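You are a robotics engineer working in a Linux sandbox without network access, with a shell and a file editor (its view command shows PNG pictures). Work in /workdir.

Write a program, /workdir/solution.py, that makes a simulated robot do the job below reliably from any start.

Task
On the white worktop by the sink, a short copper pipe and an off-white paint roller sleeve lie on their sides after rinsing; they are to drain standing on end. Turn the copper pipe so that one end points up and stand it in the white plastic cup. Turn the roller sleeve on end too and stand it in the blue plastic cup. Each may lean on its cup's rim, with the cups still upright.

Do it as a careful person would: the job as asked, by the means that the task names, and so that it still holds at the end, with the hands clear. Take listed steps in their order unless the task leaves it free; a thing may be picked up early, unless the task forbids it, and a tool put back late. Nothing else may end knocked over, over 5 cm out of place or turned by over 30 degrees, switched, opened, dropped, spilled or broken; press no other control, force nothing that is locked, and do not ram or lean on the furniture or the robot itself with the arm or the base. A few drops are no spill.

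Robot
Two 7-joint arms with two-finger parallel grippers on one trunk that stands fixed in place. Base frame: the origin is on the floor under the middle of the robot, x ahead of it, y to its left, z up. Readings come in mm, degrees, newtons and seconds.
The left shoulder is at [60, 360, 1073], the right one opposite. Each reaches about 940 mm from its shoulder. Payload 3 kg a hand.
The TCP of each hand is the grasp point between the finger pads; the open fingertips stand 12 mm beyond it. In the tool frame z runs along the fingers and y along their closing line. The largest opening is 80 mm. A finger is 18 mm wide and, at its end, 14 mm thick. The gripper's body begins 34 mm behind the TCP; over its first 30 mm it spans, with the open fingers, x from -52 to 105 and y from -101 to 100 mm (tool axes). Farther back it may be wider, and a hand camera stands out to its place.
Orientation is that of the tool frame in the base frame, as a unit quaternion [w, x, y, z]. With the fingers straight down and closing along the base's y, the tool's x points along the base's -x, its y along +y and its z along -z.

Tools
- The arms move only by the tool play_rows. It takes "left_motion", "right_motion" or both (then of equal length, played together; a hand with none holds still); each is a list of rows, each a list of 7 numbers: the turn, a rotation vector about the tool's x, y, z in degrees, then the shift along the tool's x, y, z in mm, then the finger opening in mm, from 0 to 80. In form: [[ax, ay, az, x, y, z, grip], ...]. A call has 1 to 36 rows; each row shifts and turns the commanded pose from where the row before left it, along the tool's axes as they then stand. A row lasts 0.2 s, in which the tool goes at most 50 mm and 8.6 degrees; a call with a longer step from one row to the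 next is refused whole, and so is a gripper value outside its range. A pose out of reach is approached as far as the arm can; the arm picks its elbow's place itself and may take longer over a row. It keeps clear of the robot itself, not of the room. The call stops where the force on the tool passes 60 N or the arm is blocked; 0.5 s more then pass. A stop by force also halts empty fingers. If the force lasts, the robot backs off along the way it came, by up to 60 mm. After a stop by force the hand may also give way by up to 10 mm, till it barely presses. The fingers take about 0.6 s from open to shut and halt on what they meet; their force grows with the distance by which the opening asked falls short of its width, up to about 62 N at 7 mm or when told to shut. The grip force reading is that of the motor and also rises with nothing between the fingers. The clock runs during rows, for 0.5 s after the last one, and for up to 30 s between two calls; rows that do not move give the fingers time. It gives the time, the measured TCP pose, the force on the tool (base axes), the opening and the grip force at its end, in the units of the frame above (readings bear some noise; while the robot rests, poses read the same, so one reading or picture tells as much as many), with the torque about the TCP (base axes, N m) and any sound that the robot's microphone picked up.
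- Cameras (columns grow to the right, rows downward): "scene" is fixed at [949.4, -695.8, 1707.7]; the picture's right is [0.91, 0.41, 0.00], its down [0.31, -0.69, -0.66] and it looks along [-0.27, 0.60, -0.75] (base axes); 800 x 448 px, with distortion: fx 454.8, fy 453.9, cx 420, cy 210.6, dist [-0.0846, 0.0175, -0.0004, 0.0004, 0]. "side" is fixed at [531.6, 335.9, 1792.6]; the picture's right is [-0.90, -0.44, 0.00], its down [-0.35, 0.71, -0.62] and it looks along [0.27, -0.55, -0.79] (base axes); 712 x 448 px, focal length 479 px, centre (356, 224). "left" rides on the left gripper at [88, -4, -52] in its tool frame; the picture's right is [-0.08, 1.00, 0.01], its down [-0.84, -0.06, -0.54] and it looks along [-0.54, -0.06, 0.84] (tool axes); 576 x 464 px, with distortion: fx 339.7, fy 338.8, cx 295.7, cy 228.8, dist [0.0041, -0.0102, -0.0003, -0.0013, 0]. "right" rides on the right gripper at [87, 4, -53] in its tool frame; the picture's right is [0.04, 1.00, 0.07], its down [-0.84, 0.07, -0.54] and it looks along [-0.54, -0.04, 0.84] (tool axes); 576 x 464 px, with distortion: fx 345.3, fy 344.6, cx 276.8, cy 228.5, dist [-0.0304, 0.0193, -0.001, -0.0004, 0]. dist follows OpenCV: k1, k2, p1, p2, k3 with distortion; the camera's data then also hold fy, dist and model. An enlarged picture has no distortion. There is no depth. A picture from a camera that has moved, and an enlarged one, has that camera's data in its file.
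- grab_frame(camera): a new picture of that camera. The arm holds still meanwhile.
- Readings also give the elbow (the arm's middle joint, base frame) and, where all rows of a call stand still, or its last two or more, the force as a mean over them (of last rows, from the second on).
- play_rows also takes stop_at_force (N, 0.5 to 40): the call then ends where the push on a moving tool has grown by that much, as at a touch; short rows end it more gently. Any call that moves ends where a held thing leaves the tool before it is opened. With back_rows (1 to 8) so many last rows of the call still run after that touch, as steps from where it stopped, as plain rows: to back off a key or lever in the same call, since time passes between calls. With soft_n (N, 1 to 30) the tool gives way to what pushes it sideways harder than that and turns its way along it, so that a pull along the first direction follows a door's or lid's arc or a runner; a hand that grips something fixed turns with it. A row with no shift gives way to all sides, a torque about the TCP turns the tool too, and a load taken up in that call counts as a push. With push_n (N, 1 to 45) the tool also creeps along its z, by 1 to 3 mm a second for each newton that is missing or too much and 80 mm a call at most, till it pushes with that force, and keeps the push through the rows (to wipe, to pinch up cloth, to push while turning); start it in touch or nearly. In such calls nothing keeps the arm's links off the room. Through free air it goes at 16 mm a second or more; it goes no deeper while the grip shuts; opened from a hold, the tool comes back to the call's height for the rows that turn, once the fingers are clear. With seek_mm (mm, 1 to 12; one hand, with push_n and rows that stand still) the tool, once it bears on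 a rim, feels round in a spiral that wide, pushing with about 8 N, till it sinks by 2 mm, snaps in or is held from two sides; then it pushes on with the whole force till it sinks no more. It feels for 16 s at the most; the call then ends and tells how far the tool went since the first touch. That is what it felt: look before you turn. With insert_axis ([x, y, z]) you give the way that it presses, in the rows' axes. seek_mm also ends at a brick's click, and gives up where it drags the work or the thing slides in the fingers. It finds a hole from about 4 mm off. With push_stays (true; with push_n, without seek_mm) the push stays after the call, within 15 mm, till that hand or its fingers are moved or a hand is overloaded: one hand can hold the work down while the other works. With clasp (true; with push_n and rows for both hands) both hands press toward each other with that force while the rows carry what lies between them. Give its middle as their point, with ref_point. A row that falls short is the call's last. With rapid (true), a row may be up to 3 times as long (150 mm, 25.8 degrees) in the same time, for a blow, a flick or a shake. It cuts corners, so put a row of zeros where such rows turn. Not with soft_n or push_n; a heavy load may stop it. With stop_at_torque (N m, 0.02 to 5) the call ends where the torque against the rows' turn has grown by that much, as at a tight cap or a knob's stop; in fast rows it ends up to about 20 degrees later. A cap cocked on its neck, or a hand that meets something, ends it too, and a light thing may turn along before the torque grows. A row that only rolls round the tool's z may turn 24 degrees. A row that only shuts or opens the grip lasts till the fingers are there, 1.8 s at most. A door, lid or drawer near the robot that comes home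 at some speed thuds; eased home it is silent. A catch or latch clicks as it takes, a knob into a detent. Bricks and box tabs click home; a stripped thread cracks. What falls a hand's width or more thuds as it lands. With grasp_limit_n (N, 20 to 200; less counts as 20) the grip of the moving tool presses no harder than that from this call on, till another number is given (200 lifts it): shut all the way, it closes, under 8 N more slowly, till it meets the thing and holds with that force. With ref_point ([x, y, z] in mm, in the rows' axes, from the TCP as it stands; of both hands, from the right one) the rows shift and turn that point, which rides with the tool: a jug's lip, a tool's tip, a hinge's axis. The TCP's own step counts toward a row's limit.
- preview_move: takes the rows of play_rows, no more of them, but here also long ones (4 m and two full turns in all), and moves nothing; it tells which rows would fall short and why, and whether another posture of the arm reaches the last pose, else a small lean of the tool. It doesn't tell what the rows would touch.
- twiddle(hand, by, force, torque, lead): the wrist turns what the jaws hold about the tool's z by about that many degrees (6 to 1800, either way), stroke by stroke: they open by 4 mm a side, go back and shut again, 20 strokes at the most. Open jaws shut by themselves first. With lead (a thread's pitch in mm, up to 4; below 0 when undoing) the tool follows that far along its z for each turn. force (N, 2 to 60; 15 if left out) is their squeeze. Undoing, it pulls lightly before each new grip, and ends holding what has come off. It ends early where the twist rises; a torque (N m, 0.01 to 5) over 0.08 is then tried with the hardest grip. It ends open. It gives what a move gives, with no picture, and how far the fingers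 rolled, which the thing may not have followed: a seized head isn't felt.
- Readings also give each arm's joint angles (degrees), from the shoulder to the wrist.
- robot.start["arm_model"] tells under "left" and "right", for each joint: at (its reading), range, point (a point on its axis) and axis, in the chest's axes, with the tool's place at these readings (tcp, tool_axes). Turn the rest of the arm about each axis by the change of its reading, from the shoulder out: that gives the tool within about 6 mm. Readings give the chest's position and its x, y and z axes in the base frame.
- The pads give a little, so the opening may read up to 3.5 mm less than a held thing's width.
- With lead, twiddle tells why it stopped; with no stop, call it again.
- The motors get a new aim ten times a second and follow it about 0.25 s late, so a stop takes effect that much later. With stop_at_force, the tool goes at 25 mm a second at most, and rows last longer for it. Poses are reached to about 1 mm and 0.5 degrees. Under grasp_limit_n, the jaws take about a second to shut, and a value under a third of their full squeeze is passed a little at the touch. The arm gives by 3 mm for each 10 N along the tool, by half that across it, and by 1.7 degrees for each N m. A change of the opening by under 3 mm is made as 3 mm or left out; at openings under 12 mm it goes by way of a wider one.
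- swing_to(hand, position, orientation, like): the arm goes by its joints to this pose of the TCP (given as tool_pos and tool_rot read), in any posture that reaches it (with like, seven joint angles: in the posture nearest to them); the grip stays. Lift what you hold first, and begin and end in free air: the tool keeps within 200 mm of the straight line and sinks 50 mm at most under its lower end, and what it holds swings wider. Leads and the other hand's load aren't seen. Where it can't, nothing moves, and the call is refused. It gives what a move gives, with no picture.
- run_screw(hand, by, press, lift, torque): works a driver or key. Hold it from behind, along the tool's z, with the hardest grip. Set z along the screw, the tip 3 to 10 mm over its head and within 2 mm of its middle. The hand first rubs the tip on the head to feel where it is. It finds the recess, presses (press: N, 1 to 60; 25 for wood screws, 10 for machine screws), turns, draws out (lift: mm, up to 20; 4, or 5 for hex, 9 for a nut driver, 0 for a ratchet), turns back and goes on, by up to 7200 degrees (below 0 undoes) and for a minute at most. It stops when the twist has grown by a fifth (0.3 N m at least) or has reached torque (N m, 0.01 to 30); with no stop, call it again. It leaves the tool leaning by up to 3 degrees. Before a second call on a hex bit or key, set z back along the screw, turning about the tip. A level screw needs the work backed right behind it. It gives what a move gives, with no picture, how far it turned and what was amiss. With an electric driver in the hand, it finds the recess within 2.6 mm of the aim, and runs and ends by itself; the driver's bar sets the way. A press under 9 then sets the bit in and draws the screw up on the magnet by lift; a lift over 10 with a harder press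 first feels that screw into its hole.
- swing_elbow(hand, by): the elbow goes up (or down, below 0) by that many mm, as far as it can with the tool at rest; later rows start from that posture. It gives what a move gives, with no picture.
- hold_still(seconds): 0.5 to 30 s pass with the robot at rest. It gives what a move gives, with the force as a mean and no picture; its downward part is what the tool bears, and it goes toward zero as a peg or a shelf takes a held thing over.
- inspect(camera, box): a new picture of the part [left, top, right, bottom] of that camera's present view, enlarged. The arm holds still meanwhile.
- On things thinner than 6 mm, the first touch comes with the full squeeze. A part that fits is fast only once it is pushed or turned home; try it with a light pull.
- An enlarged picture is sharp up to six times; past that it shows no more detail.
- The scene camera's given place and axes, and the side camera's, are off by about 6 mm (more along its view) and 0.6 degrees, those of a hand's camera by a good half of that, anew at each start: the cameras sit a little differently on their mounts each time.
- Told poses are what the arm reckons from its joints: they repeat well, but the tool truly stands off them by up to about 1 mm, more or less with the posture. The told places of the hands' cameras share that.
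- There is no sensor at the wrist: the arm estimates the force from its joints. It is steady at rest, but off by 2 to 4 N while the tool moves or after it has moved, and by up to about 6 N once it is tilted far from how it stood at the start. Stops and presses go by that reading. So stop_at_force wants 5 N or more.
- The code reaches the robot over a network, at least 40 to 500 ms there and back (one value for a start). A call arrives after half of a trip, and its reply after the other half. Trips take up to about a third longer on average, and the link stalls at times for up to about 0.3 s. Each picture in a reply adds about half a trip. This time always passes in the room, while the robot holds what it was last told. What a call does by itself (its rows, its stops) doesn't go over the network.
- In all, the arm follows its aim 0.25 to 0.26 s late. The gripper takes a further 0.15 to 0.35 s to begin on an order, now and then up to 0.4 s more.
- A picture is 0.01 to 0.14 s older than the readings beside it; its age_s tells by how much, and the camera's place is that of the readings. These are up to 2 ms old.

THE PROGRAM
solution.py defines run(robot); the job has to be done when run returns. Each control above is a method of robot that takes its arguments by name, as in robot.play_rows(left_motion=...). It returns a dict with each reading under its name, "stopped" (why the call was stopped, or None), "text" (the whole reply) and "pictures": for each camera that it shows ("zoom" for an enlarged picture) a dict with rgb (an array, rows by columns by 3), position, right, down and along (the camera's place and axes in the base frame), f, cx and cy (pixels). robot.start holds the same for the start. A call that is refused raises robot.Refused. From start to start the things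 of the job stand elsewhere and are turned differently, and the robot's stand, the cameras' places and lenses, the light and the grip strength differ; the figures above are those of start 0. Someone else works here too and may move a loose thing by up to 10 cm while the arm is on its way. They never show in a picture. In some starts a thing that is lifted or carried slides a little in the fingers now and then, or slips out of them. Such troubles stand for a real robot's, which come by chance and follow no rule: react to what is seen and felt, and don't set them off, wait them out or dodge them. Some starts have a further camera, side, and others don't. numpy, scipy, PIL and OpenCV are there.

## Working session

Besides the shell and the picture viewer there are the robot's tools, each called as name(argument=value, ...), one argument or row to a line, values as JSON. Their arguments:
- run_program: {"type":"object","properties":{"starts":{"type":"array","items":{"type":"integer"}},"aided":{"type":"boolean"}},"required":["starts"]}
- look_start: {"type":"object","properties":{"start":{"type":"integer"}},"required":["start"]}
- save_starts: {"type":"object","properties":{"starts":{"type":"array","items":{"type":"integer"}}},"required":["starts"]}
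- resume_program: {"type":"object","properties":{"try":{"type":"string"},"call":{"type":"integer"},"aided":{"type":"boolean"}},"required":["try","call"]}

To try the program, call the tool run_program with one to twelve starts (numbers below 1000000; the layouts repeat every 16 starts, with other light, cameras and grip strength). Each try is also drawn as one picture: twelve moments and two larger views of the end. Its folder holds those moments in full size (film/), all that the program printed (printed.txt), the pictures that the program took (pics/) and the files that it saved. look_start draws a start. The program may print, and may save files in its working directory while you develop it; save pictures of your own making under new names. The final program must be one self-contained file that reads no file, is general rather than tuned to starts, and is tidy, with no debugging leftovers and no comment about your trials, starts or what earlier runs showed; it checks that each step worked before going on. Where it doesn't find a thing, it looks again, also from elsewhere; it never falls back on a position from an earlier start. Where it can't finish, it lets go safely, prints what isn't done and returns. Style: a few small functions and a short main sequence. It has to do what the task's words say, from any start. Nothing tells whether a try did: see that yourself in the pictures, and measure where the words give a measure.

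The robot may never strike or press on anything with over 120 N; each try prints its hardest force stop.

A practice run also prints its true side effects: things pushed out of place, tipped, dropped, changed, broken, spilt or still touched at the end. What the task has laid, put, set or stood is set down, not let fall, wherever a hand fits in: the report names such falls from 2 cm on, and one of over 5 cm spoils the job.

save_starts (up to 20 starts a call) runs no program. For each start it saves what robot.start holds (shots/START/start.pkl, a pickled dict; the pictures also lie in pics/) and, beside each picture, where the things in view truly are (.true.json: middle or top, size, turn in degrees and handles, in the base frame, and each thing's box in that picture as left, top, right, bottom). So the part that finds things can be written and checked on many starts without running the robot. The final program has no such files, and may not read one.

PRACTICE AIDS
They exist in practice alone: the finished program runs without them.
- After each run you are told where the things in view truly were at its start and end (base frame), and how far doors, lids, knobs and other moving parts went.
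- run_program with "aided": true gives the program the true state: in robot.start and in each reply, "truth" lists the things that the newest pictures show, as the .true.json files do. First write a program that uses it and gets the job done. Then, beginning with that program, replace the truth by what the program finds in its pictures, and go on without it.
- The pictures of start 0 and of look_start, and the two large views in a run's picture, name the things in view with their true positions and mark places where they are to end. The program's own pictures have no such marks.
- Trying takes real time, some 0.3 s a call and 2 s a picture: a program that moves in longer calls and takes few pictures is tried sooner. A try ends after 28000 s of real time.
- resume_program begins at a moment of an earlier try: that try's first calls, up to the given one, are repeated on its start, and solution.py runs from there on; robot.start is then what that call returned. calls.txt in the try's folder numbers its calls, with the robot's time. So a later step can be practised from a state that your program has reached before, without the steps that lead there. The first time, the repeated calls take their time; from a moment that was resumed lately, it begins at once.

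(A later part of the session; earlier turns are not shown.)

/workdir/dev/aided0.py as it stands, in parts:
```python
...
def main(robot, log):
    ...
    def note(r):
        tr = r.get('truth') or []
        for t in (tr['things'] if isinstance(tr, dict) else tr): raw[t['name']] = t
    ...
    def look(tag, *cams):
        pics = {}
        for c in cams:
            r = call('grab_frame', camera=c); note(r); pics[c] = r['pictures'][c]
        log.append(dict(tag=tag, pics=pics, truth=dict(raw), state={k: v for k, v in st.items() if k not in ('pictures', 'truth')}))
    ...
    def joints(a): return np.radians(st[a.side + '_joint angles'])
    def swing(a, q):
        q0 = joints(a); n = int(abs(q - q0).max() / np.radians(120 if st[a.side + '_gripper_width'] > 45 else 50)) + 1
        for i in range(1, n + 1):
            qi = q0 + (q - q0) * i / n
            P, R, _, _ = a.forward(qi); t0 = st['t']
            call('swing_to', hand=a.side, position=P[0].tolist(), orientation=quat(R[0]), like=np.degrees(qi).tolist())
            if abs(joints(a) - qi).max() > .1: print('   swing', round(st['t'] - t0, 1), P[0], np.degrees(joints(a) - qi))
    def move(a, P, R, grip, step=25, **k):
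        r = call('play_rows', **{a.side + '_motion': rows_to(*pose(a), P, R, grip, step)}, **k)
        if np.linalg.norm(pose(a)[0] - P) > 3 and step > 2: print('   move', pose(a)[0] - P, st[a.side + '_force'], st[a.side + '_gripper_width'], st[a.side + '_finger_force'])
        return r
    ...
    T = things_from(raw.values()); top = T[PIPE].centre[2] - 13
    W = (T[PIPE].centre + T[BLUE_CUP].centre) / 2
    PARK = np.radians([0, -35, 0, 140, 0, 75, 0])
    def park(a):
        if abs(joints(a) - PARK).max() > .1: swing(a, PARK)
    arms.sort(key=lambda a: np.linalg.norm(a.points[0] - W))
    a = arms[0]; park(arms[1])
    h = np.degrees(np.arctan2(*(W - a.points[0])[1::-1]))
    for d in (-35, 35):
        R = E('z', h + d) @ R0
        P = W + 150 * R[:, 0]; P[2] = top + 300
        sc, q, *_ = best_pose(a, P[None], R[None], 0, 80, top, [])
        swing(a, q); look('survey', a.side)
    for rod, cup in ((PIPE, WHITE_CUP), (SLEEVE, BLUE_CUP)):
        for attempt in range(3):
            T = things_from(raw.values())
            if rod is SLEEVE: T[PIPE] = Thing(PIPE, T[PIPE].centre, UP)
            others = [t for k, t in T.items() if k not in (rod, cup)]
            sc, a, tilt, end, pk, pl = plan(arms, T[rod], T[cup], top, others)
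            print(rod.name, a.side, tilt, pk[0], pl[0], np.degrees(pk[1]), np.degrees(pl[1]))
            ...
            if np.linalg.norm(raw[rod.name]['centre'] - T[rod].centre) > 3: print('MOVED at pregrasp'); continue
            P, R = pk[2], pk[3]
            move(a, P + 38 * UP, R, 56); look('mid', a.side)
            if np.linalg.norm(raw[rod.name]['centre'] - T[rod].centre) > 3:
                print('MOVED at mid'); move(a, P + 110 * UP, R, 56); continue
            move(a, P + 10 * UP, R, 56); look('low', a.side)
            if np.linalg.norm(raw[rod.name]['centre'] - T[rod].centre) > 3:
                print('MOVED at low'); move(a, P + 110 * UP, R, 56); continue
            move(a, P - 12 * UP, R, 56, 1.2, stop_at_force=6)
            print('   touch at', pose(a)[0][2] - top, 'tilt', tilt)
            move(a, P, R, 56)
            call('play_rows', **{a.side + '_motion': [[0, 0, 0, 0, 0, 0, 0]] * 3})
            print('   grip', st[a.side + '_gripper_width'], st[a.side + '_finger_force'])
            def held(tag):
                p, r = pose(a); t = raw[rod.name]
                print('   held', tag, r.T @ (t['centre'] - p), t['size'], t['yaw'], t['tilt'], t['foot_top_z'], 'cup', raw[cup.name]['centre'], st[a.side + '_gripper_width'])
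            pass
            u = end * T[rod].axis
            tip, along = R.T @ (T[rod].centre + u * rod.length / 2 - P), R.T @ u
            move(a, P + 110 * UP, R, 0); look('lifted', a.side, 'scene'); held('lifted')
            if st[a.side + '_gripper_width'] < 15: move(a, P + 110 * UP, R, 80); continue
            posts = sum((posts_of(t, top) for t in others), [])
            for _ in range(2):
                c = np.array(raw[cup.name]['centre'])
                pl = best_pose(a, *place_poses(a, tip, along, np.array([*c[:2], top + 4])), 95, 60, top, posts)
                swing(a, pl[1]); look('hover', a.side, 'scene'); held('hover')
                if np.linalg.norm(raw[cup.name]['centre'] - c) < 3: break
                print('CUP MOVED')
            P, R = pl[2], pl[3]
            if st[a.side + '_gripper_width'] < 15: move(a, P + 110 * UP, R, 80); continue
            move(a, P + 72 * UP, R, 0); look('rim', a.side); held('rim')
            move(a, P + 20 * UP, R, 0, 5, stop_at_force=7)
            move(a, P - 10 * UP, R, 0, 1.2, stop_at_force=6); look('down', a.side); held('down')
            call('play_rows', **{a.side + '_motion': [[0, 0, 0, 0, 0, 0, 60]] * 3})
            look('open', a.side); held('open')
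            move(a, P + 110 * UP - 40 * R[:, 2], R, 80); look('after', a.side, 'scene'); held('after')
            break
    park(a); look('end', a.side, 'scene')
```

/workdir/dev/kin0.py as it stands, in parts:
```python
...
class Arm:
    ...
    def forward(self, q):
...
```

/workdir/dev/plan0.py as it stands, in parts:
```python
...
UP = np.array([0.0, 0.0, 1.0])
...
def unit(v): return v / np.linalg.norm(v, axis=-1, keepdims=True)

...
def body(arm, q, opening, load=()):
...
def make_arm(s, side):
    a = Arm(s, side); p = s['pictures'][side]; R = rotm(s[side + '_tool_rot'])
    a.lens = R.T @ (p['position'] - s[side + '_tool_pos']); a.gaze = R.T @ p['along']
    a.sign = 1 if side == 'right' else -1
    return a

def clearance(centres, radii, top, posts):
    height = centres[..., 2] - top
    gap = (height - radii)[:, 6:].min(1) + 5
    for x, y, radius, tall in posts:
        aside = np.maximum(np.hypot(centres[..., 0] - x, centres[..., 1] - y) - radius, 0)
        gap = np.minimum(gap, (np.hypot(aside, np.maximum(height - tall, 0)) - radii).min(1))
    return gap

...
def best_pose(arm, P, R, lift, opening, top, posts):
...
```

run_program(
  starts=[0,1,2,3],
  aided=true,
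)

```text
start 0: the program ran to its end; ended at 112 s after 73 calls; force stops 0; side effects: none; picture: runs/009_start0/film.png
truly, at the start (base frame, mm): copper ferrule pipe middle [774.0, -121.0, 926.0], turned -96.0 degrees; white mixing cup middle [975.0, -325.0, 948.0], turned -171.0 degrees; mini roller sleeve middle [677.0, 48.0, 928.0], turned -26.0 degrees; blue mixing cup middle [883.0, 19.0, 948.0], turned -109.0 degrees; open soap paste tin middle [796.0, 136.0, 928.0], turned 148.0 degrees
truly, at the end (base frame, mm): copper ferrule pipe middle [975.0, -325.0, 977.0], turned 156.0 degrees; white mixing cup middle [975.0, -325.0, 948.0], turned -171.0 degrees; mini roller sleeve middle [884.0, 19.0, 967.0], turned -77.0 degrees; blue mixing cup middle [883.0, 20.0, 948.0], turned -109.0 degrees; copper hide glue kettle middle [657.0, 462.0, 893.0], turned 104.0 degrees; hide glue heater switch middle [772.0, 445.0, 891.0], turned to 0.0 degrees (shut 0.0, open 90.0)
truly, parts that move: hide glue heater switch turns from 0 (shut) to 90 (open) degrees: 0 at the start, 0 to 0 on the way, 0 at the end; tap spout turns from 0 (shut) to 60 (open) degrees: 0 at the start, 0 to 0 on the way, 0 at the end; tap lever turns from 0 (shut) to 40 (open) degrees: -0 at the start, -0 to -0 on the way, -0 at the end; brush sink cupboard door turns from 0 (shut) to 94 (open) degrees: 0 at the start, 0 to 0 on the way, 0 at the end

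start 1: the program ran to its end; ended at 95 s after 66 calls; force stops 0; side effects: none; picture: runs/009_start1/film.png
truly, at the start (base frame, mm): copper ferrule pipe middle [644.0, -129.0, 926.0], turned -5.0 degrees; white mixing cup middle [769.0, -118.0, 949.0], turned 1.0 degrees; mini roller sleeve middle [650.0, 146.0, 929.0], turned 49.0 degrees; blue mixing cup middle [914.0, 37.0, 949.0], turned 32.0 degrees
truly, at the end (base frame, mm): copper ferrule pipe middle [769.0, -117.0, 977.0], turned -167.0 degrees; white mixing cup middle [769.0, -118.0, 949.0], turned 1.0 degrees; mini roller sleeve middle [919.0, 30.0, 967.0], turned 174.0 degrees; blue mixing cup middle [919.0, 30.0, 949.0], turned 31.0 degrees; copper hide glue kettle middle [627.0, 448.0, 894.0], turned 103.0 degrees; hide glue heater switch middle [752.0, 437.0, 892.0], turned to 0.0 degrees (shut 0.0, open 90.0); measuring jug middle [688.0, 601.0, 918.0], turned -54.0 degrees
truly, parts that move: hide glue heater switch turns from 0 (shut) to 90 (open) degrees: 0 at the start, 0 to 0 on the way, 0 at the end

start 2: the program ran to its end; ended at 79 s after 66 calls; force stops 0; side effects: none; picture: runs/009_start2/film.png
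truly, at the start (base frame, mm): copper ferrule pipe middle [685.0, -84.0, 925.0], turned -160.0 degrees; white mixing cup middle [950.0, -98.0, 947.0], turned -132.0 degrees; mini roller sleeve middle [745.0, 161.0, 928.0], turned 180.0 degrees; blue mixing cup middle [697.0, 10.0, 947.0], turned 61.0 degrees
truly, at the end (base frame, mm): copper ferrule pipe middle [949.0, -99.0, 976.0], turned -116.0 degrees; white mixing cup middle [950.0, -98.0, 947.0], turned -132.0 degrees; mini roller sleeve middle [697.0, 10.0, 966.0], turned 167.0 degrees; blue mixing cup middle [697.0, 10.0, 947.0], turned 61.0 degrees; copper hide glue kettle middle [628.0, 545.0, 892.0], turned 108.0 degrees; green nest box roof middle [361.0, -765.0, 1119.0], turned to -0.0 degrees (shut 0.0, open 100.0); green nest box middle [362.0, -762.0, 1032.0], turned 178.0 degrees
truly, parts that move: brush sink cupboard door turns from 0 (shut) to 94 (open) degrees: 0 at the start, 0 to 0 on the way, 0 at the end; tap spout turns from 0 (shut) to 60 (open) degrees: 0 at the start, 0 to 0 on the way, 0 at the end; green nest box roof turns from 0 (shut) to 100 (open) degrees: -0 at the start, -0 to -0 on the way, -0 at the end; hide glue heater switch turns from 0 (shut) to 90 (open) degrees: 0 at the start, 0 to 0 on the way, 0 at the end

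start 3: the program ran to its end; ended at 89 s after 72 calls; force stops 0; side effects: none; picture: runs/009_start3/film.png
truly, at the start (base frame, mm): copper ferrule pipe middle [388.0, -600.0, 914.0], turned 178.0 degrees; white mixing cup middle [569.0, -877.0, 936.0], turned -172.0 degrees; mini roller sleeve middle [648.0, -374.0, 917.0], turned 51.0 degrees; blue mixing cup middle [476.0, -695.0, 936.0], turned -109.0 degrees
truly, at the end (base frame, mm): copper ferrule pipe middle [568.0, -877.0, 965.0], turned 25.0 degrees; white mixing cup middle [569.0, -877.0, 936.0], turned -172.0 degrees; mini roller sleeve middle [475.0, -695.0, 955.0], turned -78.0 degrees; blue mixing cup middle [476.0, -695.0, 936.0], turned -109.0 degrees
truly, parts that move: brush sink cupboard door turns from 0 (shut) to 94 (open) degrees: 0 at the start, 0 to 0 on the way, 0 at the end; tap spout turns from 0 (shut) to 60 (open) degrees: 0 at the start, 0 to 0 on the way, 0 at the end; tap lever turns from 0 (shut) to 40 (open) degrees: -0 at the start, -0 to -0 on the way, -0 at the end; hide glue heater switch turns from 0 (shut) to 90 (open) degrees: 0 at the start, 0 to 0 on the way, 0 at the end
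```

```bash
cd /workdir; cat runs/009_start1/out.txt | cut -c1-170; for i in 0 2 3; do echo == $i; grep -v held runs/009_start$i/out.txt| cut -c1-200; done
cat > dev/sheet.py <<'EOF'
import pickle,sys,cv2,numpy as np
log=pickle.load(open(sys.argv[1]+'/log.pkl','rb'))
ims=[]
for e in log[1:]:
    for c,p in e['pics'].items():
        if c in('left','right') and e['tag'] not in ('low','end','open'):
            im=cv2.resize(p['rgb'][:,:,::-1],(360,290),interpolation=cv2.INTER_AREA); cv2.putText(im,e['tag'],(5,20),0,.6,(0,0,255),2); ims.append(im)
while len(ims)%4: ims.append(ims[0]*0)
cv2.imwrite('pics/a.png',np.vstack([np.hstack(ims[i:i+4]) for i in range(0,len(ims),4)]))
EOF
python3 dev/sheet.py runs/009_start1
```

```text
copper ferrule pipe left 40 24.881596256913156 29.552054701996877 [ 17.3  26.2  31.2  99.8 -64.1  40.5 -97.8] [ 22.7  38.1  14.6  79.7   0.2  13.8 -12. ]
   touch at 15.799999999999955 tilt 40
   grip 25.9 39.9
   held lifted [25.   0.8 24.7] [120.0, 26.0, 26.0] -6.0 0 [1024.0, 1050.0] cup [769.0, -118.0, 949.0] 25.9
   held hover [25.1 -0.3 25.5] [120.0, 26.0, 26.0] -22.0 90 [1011.0, 1132.0] cup [769.0, -118.0, 949.0] 25.9
   held rim [24.8 -0.  25.3] [120.0, 26.0, 26.0] 70.0 90 [989.0, 1109.0] cup [769.0, -118.0, 949.0] 25.8
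   held down [24.6  0.1 25.2] [120.0, 26.0, 26.0] -36.0 90 [917.0, 1038.0] cup [769.0, -118.0, 949.0] 25.8
   held open [25.4  0.1 25.8] [120.0, 26.0, 26.0] -167.0 90 [917.0, 1037.0] cup [769.0, -118.0, 949.0] 59.8
   held after [109.    1.7 135. ] [120.0, 26.0, 26.0] -167.0 90 [917.0, 1037.0] cup [769.0, -118.0, 949.0] 79.8
mini roller sleeve left 40 26.902767338044875 28.615084734277605 [-5.1 32.9 16.1 79.7 24.9 90.7 54.5] [19.8 54.4  1.6 51.6 -2.1 24.   1. ]
   touch at 15.799999999999955 tilt 40
   grip 18.6 40.0
   held lifted [27.7 -0.3 25. ] [100.0, 31.0, 31.0] 49.0 0 [1023.0, 1054.0] cup [914.0, 37.0, 949.0] 18.6
   held hover [28.4 -0.7 23.6] [100.0, 31.0, 31.0] 13.0 90 [1011.0, 1111.0] cup [919.0, 31.0, 949.0] 18.7
CUP MOVED
   held hover [28.6  0.5 25.5] [100.0, 31.0, 31.0] 14.0 90 [1010.0, 1111.0] cup [919.0, 31.0, 949.0] 18.7
   held rim [28.3 -0.7 25.2] [100.0, 31.0, 31.0] 14.0 90 [987.0, 1088.0] cup [919.0, 31.0, 949.0] 18.7
   held down [27.8 -0.1 24.7] [100.0, 31.0, 31.0] -11.0 90 [917.0, 1018.0] cup [919.0, 30.0, 949.0] 18.7
   held open [28.5 -0.2 25.2] [100.0, 31.0, 31.0] -139.0 90 [917.0, 1017.0] cup [919.0, 30.0, 949.0] 59.7
   held after [110.5  -0.9 134.7] [100.0, 31.0, 31.0] 174.0 90 [917.0, 1017.0] cup [919.0, 30.0, 949.0] 79.7
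== 0
copper ferrule pipe right 40 26.47342935012303 28.432934701839063 [-1.7 32.  13.1 85.  37.9 58.4 85.9] [ 1.1 54.2  2.1 50.7 -2.7 25.2  1.2]
MOVED at mid
copper ferrule pipe right 40 26.215331215484504 28.432934701839056 [ -7.3  18.9  15.3 104.4  42.7  55.   79.3] [ 1.1 54.2  2.1 50.7 -2.7 25.2  1.2]
   touch at 15.299999999999955 tilt 40
   grip 26.0 61.8
mini roller sleeve left 40 28.20626243082602 29.49095211414121 [  27.8    9.8   -1.4  127.8   -3.4    2.3 -176.1] [27.4 47.  -7.6 64.5 -7.  19.4 15.9]
   swing 3.0 [ 644.6   63.8 1040. ] [-5.9  0.2  5.3 -0.1 -6.   0.1  4.6]
   touch at 23.600000000000023 tilt 40
   grip 18.6 62.2
== 2
copper ferrule pipe right 40 26.80597060841132 26.624937342652423 [   8.6    9.4   12.1  127.6  -30.3    3.7 -150.5] [15.4 60.9  2.4 38.8 -2.9 30.4  1. ]
   touch at 15.5 tilt 40
   grip 25.7 22.2
mini roller sleeve left 40 11.83255620885829 28.722801451441818 [  15.    13.5   -0.3  118.3  -46.    13.  -123.4] [  6.8  17.5  24.9 114.3  13.3   0.1 -22.8]
   touch at 15.299999999999955 tilt 40
   grip 19.9 21.8
== 3
copper ferrule pipe right 35 -3.389200983708836 27.714798463915457 [-73.8 -41.9  30.2 165.   68.4  46.9  88.5] [-112.3   43.2   73.8  110.2    1.8   15.3  -55.6]
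MOVED at mid
copper ferrule pipe right 40 27.072022674212782 28.801214699599555 [ -6.4  12.4 -11.8 108.3  -8.9  97.9 -16. ] [-34.6  16.1  -8.7 115.2  20.9  -1.1 -17.4]
MOVED at pregrasp
copper ferrule pipe right 40 27.68935428378693 28.801214699599555 [ -5.7  13.1 -11.9 107.4  -8.4  98.3 -15.5] [-34.6  16.1  -8.7 115.2  20.9  -1.1 -17.4]
   touch at 16.200000000000045 tilt 40
   grip 25.9 32.3
mini roller sleeve right 40 27.23524534304286 27.582416401204057 [ 17.9  33.2 -10.5  78.7 -20.8  98.6 -41. ] [ -57.8   -3.3    4.9  127.1   56.8   66.5 -115.3]
   touch at 16.799999999999955 tilt 40
   grip 19.2 32.5
```

View /workdir/pics/a.png

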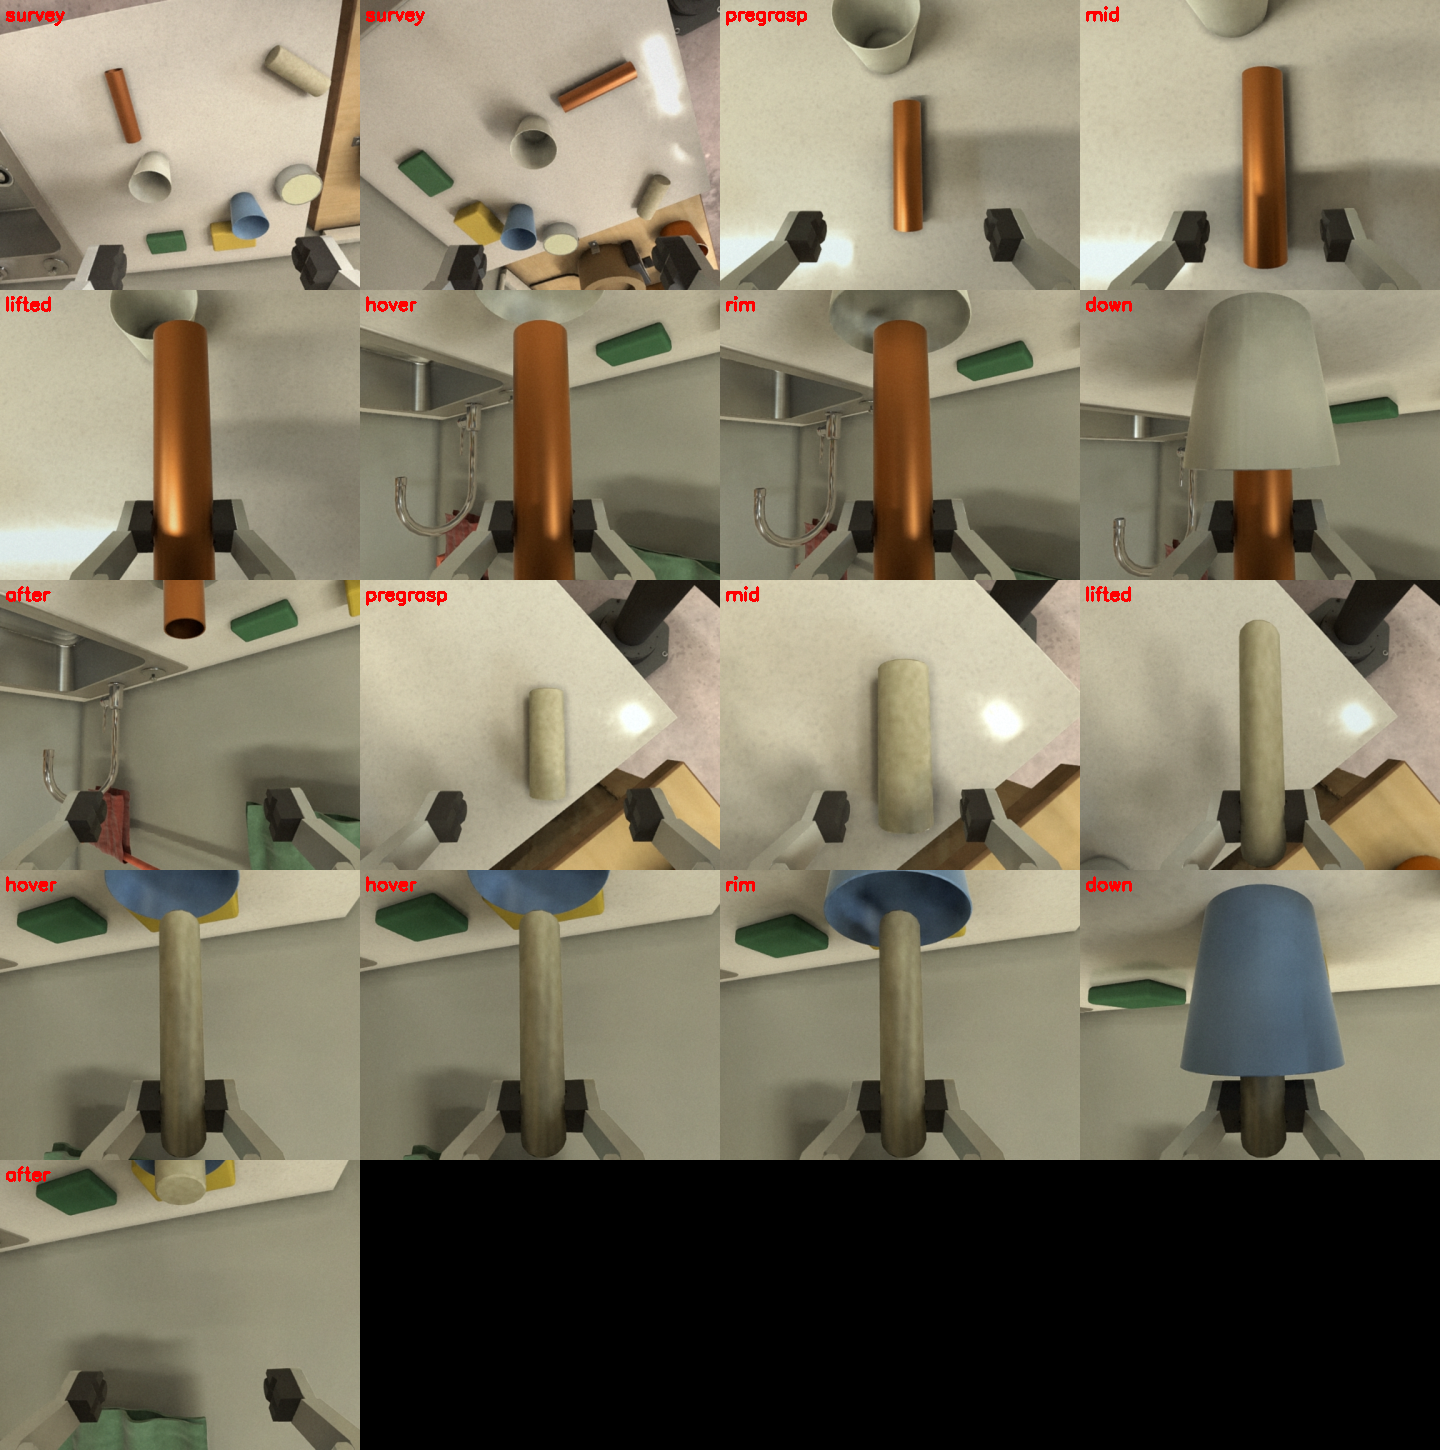

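```bash
cd /workdir && cat > dev/t4.py <<'EOF'
exec(open('dev/kin0.py').read()); exec(open('dev/plan0.py').read())
np.set_printoptions(precision=0, suppress=True, linewidth=170)
s=pickle.load(open('shots/1/start.pkl','rb')); a=make_arm(s,'left')
q0=np.radians([-5.1,32.9,16.1,79.7,24.9,90.7,54.5]); q1=np.radians([19.8,54.4,1.6,51.6,-2.1,24,1])
P,R,_,_=a.forward(np.linspace(q0,q1,11)[5:]); print(np.hstack([P,P+R@[66,0,57]]))
for i in (0,3):
  for e in pickle.load(open(f'runs/009_start{i}/log.pkl','rb'))[3:9]:
    t=e['truth']['copper ferrule pipe']; print(i,e['tag'],e['state']['t'],e['state']['right_tool_pos'],t['centre'],t['yaw'])
EOF
python3 dev/t4.py
```

```text
[[ 832.  139. 1025.  780.   98.  968.]
 [ 857.  126. 1033.  812.   93.  966.]
 [ 878.  109. 1045.  842.   84.  970.]
 [ 895.   89. 1060.  870.   73.  979.]
 [ 907.   65. 1078.  894.   57.  992.]
 [ 913.   38. 1098.  914.   37. 1011.]]
0 pregrasp 15.4 [770.4, -156.0, 1040.1] [774.0, -121.0, 926.0] -96.0
0 mid 17.9 [769.6, -155.6, 967.8] [707.0, -159.0, 926.0] -97.0
0 pregrasp 22.9 [702.6, -193.6, 1040.2] [707.0, -159.0, 926.0] -97.0
0 mid 25.4 [703.0, -193.5, 967.4] [707.0, -159.0, 926.0] -97.0
0 low 27.1 [702.8, -193.9, 941.0] [707.0, -159.0, 926.0] -97.0
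0 lifted 36.2 [702.3, -193.9, 1040.5] [706.0, -159.0, 1036.0] -96.0
3 pregrasp 14.2 [353.2, -599.0, 1027.6] [388.0, -600.0, 914.0] 178.0
3 mid 15.8 [352.7, -598.1, 956.4] [453.0, -536.0, 914.0] 179.0
3 pregrasp 21.5 [487.9, -536.1, 1027.8] [459.0, -530.0, 914.0] 179.0
3 pregrasp 23.8 [494.3, -531.1, 1027.9] [459.0, -530.0, 914.0] 179.0
3 mid 25.4 [493.7, -530.2, 955.7] [459.0, -530.0, 914.0] 179.0
3 low 26.5 [493.5, -530.4, 928.5] [459.0, -530.0, 914.0] 179.0
```

```bash
cd /workdir && cat >> dev/plan0.py <<'EOF'

def route(arm, q0, q1, opening, load, top, posts):
    best = None
    least = int(abs(q1 - q0).max() / np.radians(50 if len(load) else 120)) + 1
    for legs in (least, least + 1, least + 3):
        for rise in (0, 3, 6, 10, 15):
            stops = np.linspace(q0, q1, legs + 1)
            stops[1:-1, 1] -= np.radians(rise)
            path = np.concatenate([np.linspace(a, b, 12) for a, b in zip(stops, stops[1:])])
            gap = clearance(*body(arm, path, opening, load), top, posts)
            score = min(gap.min(), 40) + np.minimum(gap, 45).mean() - 0.3 * rise - legs
            if best is None or score > best[0]: best = (score, stops[1:], gap.min(), rise)
    return best
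EOF
python3 - <<'EOF'
s=open('/workdir/dev/aided0.py').read()
i=s.index("    def swing(a, q):"); j=s.index("            P, R, _, _ = a.forward(qi)")
s=s[:i]+"""    def swing(a, q, load=()):
        posts = []
        for t in raw.values():
            if 'foot_top_z' in t and abs(t['foot_top_z'][0] - top) < 10: posts.append((*t['centre'][:2], 40, t['foot_top_z'][1] - top))
        _, stops, gap, rise = route(a, joints(a), q, 80, load, top, posts)
        print('   route', len(stops), round(gap), rise)
        for qi in stops:
"""+s[j:]
s=s.replace("swing(a, pl[1]);","swing(a, pl[1], [(*(tip - d * along), 18) for d in (8, 30, 55, 80)]);").replace("top + 4])), 95, 60","top + 4])), 110, 60")
s=s.replace("move(a, P + 20 * UP, R, 0, 5, stop_at_force=7)","move(a, P + 35 * UP, R, 0, 5, stop_at_force=9); look('half', a.side); held('half')")
s=s.replace("move(a, P - 10 * UP, R, 0, 1.2, stop_at_force=6)","move(a, P - 10 * UP, R, 0, 1.5, stop_at_force=8)").replace("56, 1.2, stop_at_force=6","56, 1.2, stop_at_force=9")
s=s.replace("look('rim', a.side)","look('rim', a.side, 'scene')").replace("look('open', a.side); held('open')","pass")
s=s.replace("P = W + 150 * R[:, 0]; P[2] = top + 300","P = W + 170 * R[:, 0]; P[2] = top + 340").replace("for d in (-35, 35):","for d in (-30, 30):")
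s=s.replace("            note(r); pics","note(r); pics").replace("        sc, q, *_ = best_pose(a, P[None], R[None], 0, 80, top, [])","        rel = (P - a.points[0])[:2]; P[:2] -= unit(rel) * max(np.linalg.norm(rel) - 650, 0)\n        sc, q, *_ = best_pose(a, P[None], R[None], 0, 80, top, [])")
open('/workdir/dev/aided0.py','w').write(s)
EOF
cat dev/kin0.py dev/plan0.py dev/aided0.py > solution.py; python3 -m py_compile solution.py
```

```text
(no output)
```

run_program(
  starts=[4,5,6,7,8,9,10,11,12,13,14,15],
  aided=true,
)

```text
start 4: the program ran to its end; ended at 100 s after 81 calls; force stops 0; side effects: none; picture: runs/010_start4/film.png
truly, at the start (base frame, mm): copper ferrule pipe middle [668.0, -174.0, 931.0], turned 113.0 degrees; white mixing cup middle [842.0, -255.0, 953.0], turned 61.0 degrees; mini roller sleeve middle [693.0, 14.0, 934.0], turned 102.0 degrees; blue mixing cup middle [847.0, -26.0, 953.0], turned 72.0 degrees
truly, at the end (base frame, mm): copper ferrule pipe middle [841.0, -255.0, 982.0], turned -138.0 degrees; white mixing cup middle [842.0, -255.0, 953.0], turned 61.0 degrees; mini roller sleeve middle [848.0, -27.0, 972.0], turned -162.0 degrees; blue mixing cup middle [847.0, -26.0, 953.0], turned 72.0 degrees; copper hide glue kettle middle [647.0, 491.0, 898.0], turned 106.0 degrees
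truly, parts that move: hide glue heater switch turns from 0 (shut) to 90 (open) degrees: 0 at the start, 0 to 0 on the way, 0 at the end; brush sink cupboard door turns from 0 (shut) to 94 (open) degrees: 0 at the start, 0 to 0 on the way, 0 at the end; tap spout turns from 0 (shut) to 60 (open) degrees: 0 at the start, 0 to 0 on the way, 0 at the end

start 5: the program ran to its end; ended at 66 s after 59 calls; force stops 0; side effects: none; picture: runs/010_start5/film.png
truly, at the start (base frame, mm): copper ferrule pipe middle [790.0, -242.0, 931.0], turned 116.0 degrees; white mixing cup middle [859.0, -61.0, 954.0], turned 179.0 degrees; mini roller sleeve middle [673.0, 5.0, 934.0], turned -4.0 degrees; blue mixing cup middle [900.0, 31.0, 954.0], turned -98.0 degrees
truly, at the end (base frame, mm): copper ferrule pipe middle [826.0, -166.0, 931.0], turned 118.0 degrees; white mixing cup middle [869.0, -43.0, 954.0], turned 178.0 degrees; mini roller sleeve middle [900.0, 30.0, 972.0], turned -21.0 degrees; blue mixing cup middle [900.0, 31.0, 954.0], turned -98.0 degrees; copper hide glue kettle middle [642.0, 420.0, 899.0], turned 107.0 degrees; measuring jug middle [620.0, 572.0, 923.0], turned -56.0 degrees; hide glue heater switch middle [765.0, 411.0, 896.0], turned to 0.0 degrees (shut 0.0, open 90.0)
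truly, parts that move: hide glue heater switch turns from 0 (shut) to 90 (open) degrees: 0 at the start, 0 to 0 on the way, 0 at the end; brush sink cupboard door turns from 0 (shut) to 94 (open) degrees: 0 at the start, 0 to 0 on the way, 0 at the end

start 6: the program ran to its end; ended at 87 s after 68 calls; force stops 0; side effects: none; picture: runs/010_start6/film.png
truly, at the start (base frame, mm): copper ferrule pipe middle [440.0, -485.0, 914.0], turned -168.0 degrees; white mixing cup middle [612.0, -486.0, 936.0], turned 124.0 degrees; mini roller sleeve middle [570.0, -348.0, 917.0], turned 153.0 degrees; blue mixing cup middle [799.0, -506.0, 936.0], turned 119.0 degrees; open soap paste tin middle [695.0, -414.0, 916.0], turned 113.0 degrees; green hand towel middle [728.0, -771.0, 1317.0], its own corners [[649.0, -864.0, 1211.0], [817.0, -709.0, 1213.0], [796.0, -683.0, 1207.0], [641.0, -840.0, 1210.0]], 8% lying open
truly, at the end (base frame, mm): copper ferrule pipe middle [612.0, -488.0, 965.0], turned -16.0 degrees; white mixing cup middle [612.0, -486.0, 936.0], turned 124.0 degrees; mini roller sleeve middle [799.0, -507.0, 955.0], turned -65.0 degrees; blue mixing cup middle [799.0, -506.0, 936.0], turned 119.0 degrees; open soap paste tin middle [695.0, -414.0, 916.0], turned 113.0 degrees
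truly, parts that move: brush sink cupboard door turns from 0 (shut) to 94 (open) degrees: 0 at the start, 0 to 0 on the way, 0 at the end; hide glue heater switch turns from 0 (shut) to 90 (open) degrees: 0 at the start, 0 to 0 on the way, 0 at the end

start 7: the program ran to its end; ended at 117 s after 85 calls; force stops 0; side effects: none; picture: runs/010_start7/film.png
truly, at the start (base frame, mm): copper ferrule pipe middle [683.0, -3.0, 927.0], turned -147.0 degrees; white mixing cup middle [936.0, -94.0, 949.0], turned -56.0 degrees; mini roller sleeve middle [672.0, 113.0, 930.0], turned -57.0 degrees; blue mixing cup middle [907.0, 295.0, 949.0], turned 94.0 degrees
truly, at the end (base frame, mm): copper ferrule pipe middle [937.0, -94.0, 978.0], turned -36.0 degrees; white mixing cup middle [936.0, -94.0, 949.0], turned -56.0 degrees; mini roller sleeve middle [909.0, 296.0, 968.0], turned -94.0 degrees; blue mixing cup middle [907.0, 295.0, 949.0], turned 94.0 degrees; copper hide glue kettle middle [582.0, 542.0, 894.0], turned 118.0 degrees; hide glue heater switch middle [695.0, 556.0, 892.0], turned to 0.0 degrees (shut 0.0, open 90.0); green nest box roof middle [434.0, -786.0, 1121.0], turned to -0.0 degrees (shut 0.0, open 100.0); open soap paste tin middle [791.0, 251.0, 929.0], turned 174.0 degrees; red toy tipper lorry rear axle middle [462.0, -786.0, 1293.0], turned to -0.0 degrees (shut 0.0, open 360.0); measuring jug middle [601.0, 688.0, 919.0], turned -72.0 degrees
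truly, parts that move: green nest box roof turns from 0 (shut) to 100 (open) degrees: -0 at the start, -0 to -0 on the way, -0 at the end; hide glue heater switch turns from 0 (shut) to 90 (open) degrees: 0 at the start, 0 to 0 on the way, 0 at the end; tap spout turns from 0 (shut) to 60 (open) degrees: 0 at the start, 0 to 0 on the way, 0 at the end; red toy tipper lorry rear axle turns from 0 (shut) to 360 (open) degrees: -0 at the start, -0 to -0 on the way, -0 at the end

start 8: the program ran to its end; ended at 111 s after 68 calls; force stops 0; side effects: none; picture: runs/010_start8/film.png
truly, at the start (base frame, mm): copper ferrule pipe middle [722.0, -148.0, 923.0], turned 51.0 degrees; white mixing cup middle [708.0, 53.0, 945.0], turned -89.0 degrees; mini roller sleeve middle [650.0, 177.0, 926.0], turned 25.0 degrees; blue mixing cup middle [867.0, 74.0, 945.0], turned 75.0 degrees; open soap paste tin middle [775.0, 274.0, 925.0], turned -158.0 degrees
truly, at the end (base frame, mm): copper ferrule pipe middle [709.0, 54.0, 974.0], turned 141.0 degrees; white mixing cup middle [708.0, 53.0, 945.0], turned -89.0 degrees; mini roller sleeve middle [867.0, 74.0, 964.0], turned -112.0 degrees; blue mixing cup middle [866.0, 74.0, 945.0], turned 75.0 degrees; copper hide glue kettle middle [579.0, 547.0, 890.0], turned 112.0 degrees; green nest box roof middle [369.0, -769.0, 1117.0], turned to -0.0 degrees (shut 0.0, open 100.0); open soap paste tin middle [775.0, 274.0, 925.0], turned -158.0 degrees; hide glue heater switch middle [703.0, 557.0, 888.0], turned to 0.0 degrees (shut 0.0, open 90.0); green nest box middle [369.0, -766.0, 1030.0], turned -179.0 degrees
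truly, parts that move: hide glue heater switch turns from 0 (shut) to 90 (open) degrees: 0 at the start, 0 to 0 on the way, 0 at the end; green nest box roof turns from 0 (shut) to 100 (open) degrees: -0 at the start, -0 to -0 on the way, -0 at the end

start 9: the program ran to its end; ended at 87 s after 69 calls; force stops 0; side effects: none; picture: runs/010_start9/film.png
truly, at the start (base frame, mm): copper ferrule pipe middle [709.0, -86.0, 924.0], turned 3.0 degrees; white mixing cup middle [781.0, -216.0, 946.0], turned 172.0 degrees; mini roller sleeve middle [678.0, 122.0, 926.0], turned 144.0 degrees; blue mixing cup middle [789.0, 78.0, 946.0], turned 164.0 degrees; open soap paste tin middle [800.0, 218.0, 926.0], turned -159.0 degrees; copper hide glue kettle middle [608.0, 534.0, 891.0], turned 111.0 degrees
truly, at the end (base frame, mm): copper ferrule pipe middle [781.0, -215.0, 975.0], turned -4.0 degrees; white mixing cup middle [781.0, -216.0, 946.0], turned 172.0 degrees; mini roller sleeve middle [800.0, 72.0, 965.0], turned -141.0 degrees; blue mixing cup middle [796.0, 75.0, 946.0], turned 165.0 degrees; copper hide glue kettle middle [608.0, 534.0, 891.0], turned 111.0 degrees; hide glue heater switch middle [725.0, 522.0, 889.0], turned to 0.0 degrees (shut 0.0, open 90.0)
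truly, parts that move: hide glue heater switch turns from 0 (shut) to 90 (open) degrees: 0 at the start, 0 to 0 on the way, 0 at the end; brush sink cupboard door turns from 0 (shut) to 94 (open) degrees: 0 at the start, 0 to 0 on the way, 0 at the end; tap spout turns from 0 (shut) to 60 (open) degrees: 0 at the start, 0 to 0 on the way, 0 at the end

start 10: the program ran to its end; ended at 97 s after 79 calls; force stops 0; side effects: none; picture: runs/010_start10/film.png
truly, at the start (base frame, mm): copper ferrule pipe middle [758.0, -160.0, 928.0], turned 128.0 degrees; white mixing cup middle [923.0, -167.0, 950.0], turned 49.0 degrees; mini roller sleeve middle [676.0, 116.0, 930.0], turned -115.0 degrees; blue mixing cup middle [701.0, 6.0, 950.0], turned 177.0 degrees; open soap paste tin middle [745.0, 267.0, 930.0], turned 170.0 degrees
truly, at the end (base frame, mm): copper ferrule pipe middle [688.0, -116.0, 928.0], turned 129.0 degrees; white mixing cup middle [923.0, -167.0, 950.0], turned 49.0 degrees; mini roller sleeve middle [702.0, 9.0, 969.0], turned -135.0 degrees; blue mixing cup middle [701.0, 6.0, 950.0], turned 177.0 degrees; copper hide glue kettle middle [587.0, 547.0, 895.0], turned 115.0 degrees; open soap paste tin middle [745.0, 267.0, 930.0], turned 170.0 degrees; hide glue heater switch middle [699.0, 543.0, 893.0], turned to 0.0 degrees (shut 0.0, open 90.0)
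truly, parts that move: hide glue heater switch turns from 0 (shut) to 90 (open) degrees: 0 at the start, 0 to 0 on the way, 0 at the end; green nest box roof turns from 0 (shut) to 100 (open) degrees: -0 at the start, -0 to -0 on the way, -0 at the end

start 11: the program ran to its end; ended at 81 s after 68 calls; force stops 0; side effects: none; picture: runs/010_start11/film.png
truly, at the start (base frame, mm): copper ferrule pipe middle [512.0, -495.0, 915.0], turned 68.0 degrees; white mixing cup middle [577.0, -833.0, 937.0], turned -158.0 degrees; mini roller sleeve middle [636.0, -367.0, 918.0], turned 12.0 degrees; blue mixing cup middle [871.0, -484.0, 937.0], turned 7.0 degrees
truly, at the end (base frame, mm): copper ferrule pipe middle [576.0, -833.0, 966.0], turned 23.0 degrees; white mixing cup middle [577.0, -833.0, 937.0], turned -158.0 degrees; mini roller sleeve middle [871.0, -486.0, 956.0], turned -94.0 degrees; blue mixing cup middle [871.0, -484.0, 937.0], turned 7.0 degrees; open soap paste tin middle [795.0, -411.0, 917.0], turned 154.0 degrees
truly, parts that move: brush sink cupboard door turns from 0 (shut) to 94 (open) degrees: 0 at the start, 0 to 0 on the way, 0 at the end; tap spout turns from 0 (shut) to 60 (open) degrees: 0 at the start, 0 to 0 on the way, 0 at the end; tap lever turns from 0 (shut) to 40 (open) degrees: -0 at the start, -0 to -0 on the way, -0 at the end; hide glue heater switch turns from 0 (shut) to 90 (open) degrees: 0 at the start, 0 to 0 on the way, 0 at the end

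start 12: the program ran to its end; ended at 104 s after 88 calls; force stops 0; side effects: none; picture: runs/010_start12/film.png
truly, at the start (base frame, mm): copper ferrule pipe middle [714.0, -113.0, 930.0], turned 31.0 degrees; white mixing cup middle [912.0, -185.0, 953.0], turned -2.0 degrees; mini roller sleeve middle [738.0, 88.0, 933.0], turned -85.0 degrees; blue mixing cup middle [883.0, -33.0, 953.0], turned -33.0 degrees; open soap paste tin middle [810.0, 245.0, 932.0], turned -179.0 degrees
truly, at the end (base frame, mm): copper ferrule pipe middle [911.0, -185.0, 981.0], turned -178.0 degrees; white mixing cup middle [912.0, -185.0, 953.0], turned -2.0 degrees; mini roller sleeve middle [882.0, -32.0, 971.0], turned -121.0 degrees; blue mixing cup middle [883.0, -34.0, 953.0], turned -33.0 degrees; copper hide glue kettle middle [630.0, 513.0, 898.0], turned 115.0 degrees; measuring jug middle [616.0, 683.0, 922.0], turned -108.0 degrees; hide glue heater switch middle [750.0, 525.0, 895.0], turned to 0.0 degrees (shut 0.0, open 90.0)
truly, parts that move: hide glue heater switch turns from 0 (shut) to 90 (open) degrees: 0 at the start, 0 to 0 on the way, 0 at the end; tap spout turns from 0 (shut) to 60 (open) degrees: 0 at the start, 0 to 0 on the way, 0 at the end; brush sink cupboard door turns from 0 (shut) to 94 (open) degrees: 0 at the start, 0 to 0 on the way, 0 at the end

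start 13: the program ran to its end; ended at 100 s after 65 calls; force stops 0; side effects: none; picture: runs/010_start13/film.png
truly, at the start (base frame, mm): copper ferrule pipe middle [600.0, -164.0, 926.0], turned -179.0 degrees; white mixing cup middle [965.0, -352.0, 948.0], turned -30.0 degrees; mini roller sleeve middle [640.0, 31.0, 929.0], turned 12.0 degrees; blue mixing cup middle [798.0, -67.0, 948.0], turned -9.0 degrees; open soap paste tin middle [823.0, 116.0, 928.0], turned -129.0 degrees; copper hide glue kettle middle [599.0, 434.0, 893.0], turned 103.0 degrees
truly, at the end (base frame, mm): copper ferrule pipe middle [966.0, -350.0, 977.0], turned -65.0 degrees; white mixing cup middle [965.0, -352.0, 948.0], turned -30.0 degrees; mini roller sleeve middle [798.0, -65.0, 967.0], turned -77.0 degrees; blue mixing cup middle [798.0, -67.0, 948.0], turned -9.0 degrees; copper hide glue kettle middle [599.0, 434.0, 893.0], turned 103.0 degrees; measuring jug middle [664.0, 540.0, 917.0], turned -119.0 degrees; hide glue heater switch middle [720.0, 430.0, 891.0], turned to 0.0 degrees (shut 0.0, open 90.0)
truly, parts that move: hide glue heater switch turns from 0 (shut) to 90 (open) degrees: 0 at the start, 0 to 0 on the way, 0 at the end; tap spout turns from 0 (shut) to 60 (open) degrees: 0 at the start, 0 to 0 on the way, 0 at the end; tap lever turns from 0 (shut) to 40 (open) degrees: -0 at the start, -0 to -0 on the way, -0 at the end

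start 14: the program ran to its end; ended at 87 s after 68 calls; force stops 0; side effects: none; picture: runs/010_start14/film.png
truly, at the start (base frame, mm): copper ferrule pipe middle [748.0, -77.0, 921.0], turned 159.0 degrees; white mixing cup middle [871.0, -224.0, 943.0], turned 137.0 degrees; mini roller sleeve middle [732.0, 53.0, 924.0], turned 128.0 degrees; blue mixing cup middle [912.0, -18.0, 943.0], turned -178.0 degrees
truly, at the end (base frame, mm): copper ferrule pipe middle [871.0, -222.0, 972.0], turned 127.0 degrees; white mixing cup middle [871.0, -225.0, 943.0], turned 137.0 degrees; mini roller sleeve middle [917.0, -22.0, 962.0], turned -130.0 degrees; blue mixing cup middle [913.0, -19.0, 943.0], turned -178.0 degrees; copper hide glue kettle middle [648.0, 462.0, 889.0], turned 110.0 degrees; hide glue heater switch middle [774.0, 446.0, 886.0], turned to 0.0 degrees (shut 0.0, open 90.0)
truly, parts that move: hide glue heater switch turns from 0 (shut) to 90 (open) degrees: 0 at the start, 0 to 0 on the way, 0 at the end; brush sink cupboard door turns from 0 (shut) to 94 (open) degrees: 0 at the start, 0 to 0 on the way, 0 at the end; tap spout turns from 0 (shut) to 60 (open) degrees: 0 at the start, 0 to 0 on the way, 0 at the end

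start 15: the program ran to its end; ended at 108 s after 75 calls; force stops 0; side effects: none; picture: runs/010_start15/film.png
truly, at the start (base frame, mm): copper ferrule pipe middle [833.0, -278.0, 925.0], turned 4.0 degrees; white mixing cup middle [953.0, -317.0, 947.0], turned 53.0 degrees; mini roller sleeve middle [716.0, 21.0, 927.0], turned 47.0 degrees; blue mixing cup middle [895.0, -48.0, 947.0], turned 70.0 degrees; open soap paste tin middle [820.0, 132.0, 927.0], turned 179.0 degrees; copper hide glue kettle middle [697.0, 428.0, 892.0], turned 101.0 degrees
truly, at the end (base frame, mm): copper ferrule pipe middle [953.0, -318.0, 976.0], turned -116.0 degrees; white mixing cup middle [953.0, -317.0, 947.0], turned 53.0 degrees; mini roller sleeve middle [896.0, -47.0, 966.0], turned -107.0 degrees; blue mixing cup middle [895.0, -48.0, 947.0], turned 70.0 degrees; copper hide glue kettle middle [697.0, 428.0, 892.0], turned 101.0 degrees
truly, parts that move: tap spout turns from 0 (shut) to 60 (open) degrees: 0 at the start, 0 to 0 on the way, 0 at the end; tap lever turns from 0 (shut) to 40 (open) degrees: -0 at the start, -0 to -0 on the way, -0 at the end; hide glue heater switch turns from 0 (shut) to 90 (open) degrees: 0 at the start, 0 to 0 on the way, 0 at the end
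```

```bash
cd /workdir; cat > dev/holds.py <<'EOF'
import sys,re,glob
for d in sys.argv[1:]:
    o=[]; last=None
    for l in open(d+'/out.txt'):
        w=l.split()
        if not w: continue
        if w[0]=='held':
            v=[float(x) for x in re.findall(r'-?\d+\.?\d*',l)]
            if w[1]=='after': o.append(f'end tilt {v[7]:.0f}'); last=None
            elif last is None or max(abs(a-b) for a,b in zip(v[:3],last))>2: o.append(f'{w[1]}({v[0]:.0f},{v[2]:.0f}) t{v[7]:.0f} w{v[-1]}'); last=v[:3]
        elif w[0]=='route':
            if int(w[2])<25: o.append('route gap '+w[2])
        elif w[0] in('copper','mini'): o.append(' '.join([w[0],w[3],w[4],w[5][:3]]))
        elif w[0]=='touch': o.append('touch '+w[2][:4])
        elif w[0]=='grip': o.append('F'+w[2])
        elif w[0]!='swing': o.append(l.strip()[:130])
    print(d[-7:],' | '.join(o))
EOF
python3 dev/holds.py runs/010_start*
```

```text
start10 copper right 30 27. | MOVED at mid | copper right 40 26. | touch 15.2 | F32.5 | stopped: stopped in row 4 (right hand): the held thing left the tool; the commanded pose is now the measured one | move [ -0.6   1.  -31.3] [0.1, 1.2, -0.6] 0.0 25.6 | lifted(-25,87) t0 w0.0 | copper right 40 26. | touch 15.0 | F32.9 | stopped: stopped in row 4 (right hand): the held thing left the tool; the commanded pose is now the measured one | move [  0.3  -0.1 -24.7] [0.7, 1.4, 0.3] 0.0 25.9 | lifted(-32,90) t45 w0.0 | mini left 30 16. | touch 15.2 | F32.5 | lifted(32,18) t1 w19.9 | end tilt 90
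start11 copper right 40 26. | touch 15.1 | F50.0 | lifted(24,24) t0 w25.8 | end tilt 90 | mini right 35 28. | touch 14.8 | F49.7 | lifted(30,22) t1 w18.1 | end tilt 90
start12 copper right 40 26. | MOVED at mid | copper right 40 25. | touch 15.7 | F59.6 | stopped: stopped in row 5 (right hand): the held thing left the tool; the commanded pose is now the measured one | lifted(-65,94) t0 w0.0 | copper right 40 23. | touch 15.3 | F60.1 | lifted(25,25) t0 w25.7 | end tilt 90 | mini left 40 26. | touch 15.7 | F59.7 | lifted(28,24) t0 w18.9 | end tilt 90
start13 copper right 40 27. | touch 14.7 | F31.9 | lifted(24,25) t0 w25.8 | end tilt 90 | mini right 40 26. | touch 15.1 | F32.1 | lifted(26,25) t0 w19.5 | hover(28,26) t90 w19.5 | end tilt 90
start14 copper right 35 8.6 | touch 15.2 | F59.3 | lifted(27,23) t0 w25.8 | end tilt 90 | mini left 35 26. | touch 15.7 | F58.9 | lifted(28,24) t2 w18.5 | hover(28,24) t92 w18.5 | end tilt 90
start15 copper right 40 28. | MOVED at mid | copper right 40 28. | touch 15.1 | F21.1 | lifted(24,26) t0 w26.0 | hover(25,26) t90 w26.0 | end tilt 90 | mini left 40 25. | touch 15.1 | F21.0 | lifted(26,24) t1 w20.1 | end tilt 90
_start4 copper right 30 25. | touch 15.0 | F59.7 | stopped: stopped in row 5 (right hand): the held thing left the tool; the commanded pose is now the measured one | lifted(-32,114) t0 w0.0 | copper right 30 24. | touch 14.7 | F59.6 | lifted(28,20) t0 w25.5 | end tilt 90 | mini left 40 26. | touch 15.1 | F60.2 | lifted(27,24) t0 w18.1 | end tilt 90
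_start5 copper right 30 23. | MOVED at mid | copper right 40 -13 | MOVED at pregrasp | copper right 40 -13 | move [ 2.4  2.1 18.5] [-3.2, -1.7, 27.4] 56.0 0.1 | touch 45.2 | move [ 3.2  2.7 25.4] [-0.5, -2.7, 41.1] 56.0 0.1 | F38.5 | move [  1.7   3.9 -28.7] [0.5, 1.0, -1.5] 0.0 38.3 | lifted(-29,88) t0 w0.0 | mini right 40 24. | touch 15.2 | F46.2 | lifted(30,26) t0 w18.8 | end tilt 90
_start6 copper right 30 17. | touch 14.7 | F42.3 | lifted(29,21) t0 w25.7 | end tilt 90 | mini right 40 18. | touch 14.7 | F42.0 | lifted(26,24) t0 w19.8 | end tilt 90
_start7 copper right 40 27. | touch 14.5 | F54.3 | lifted(23,26) t1 w25.8 | end tilt 90 | mini left 40 25. | MOVED at mid | mini left 40 11. | MOVED at pregrasp | mini left 40 7.0 | touch 15.2 | F54.3 | lifted(28,25) t0 w18.4 | end tilt 90
_start8 copper right 40 23. | touch 14.7 | F21.3 | lifted(25,25) t0 w25.8 | end tilt 90 | mini left 40 24. | touch 14.7 | F21.0 | lifted(26,25) t0 w19.9 | end tilt 90
_start9 copper right 40 26. | touch 14.8 | F37.5 | lifted(25,26) t0 w25.8 | end tilt 90 | mini left 40 24. | touch 14.7 | F37.7 | lifted(20,29) t8 w19.0 | end tilt 90
```

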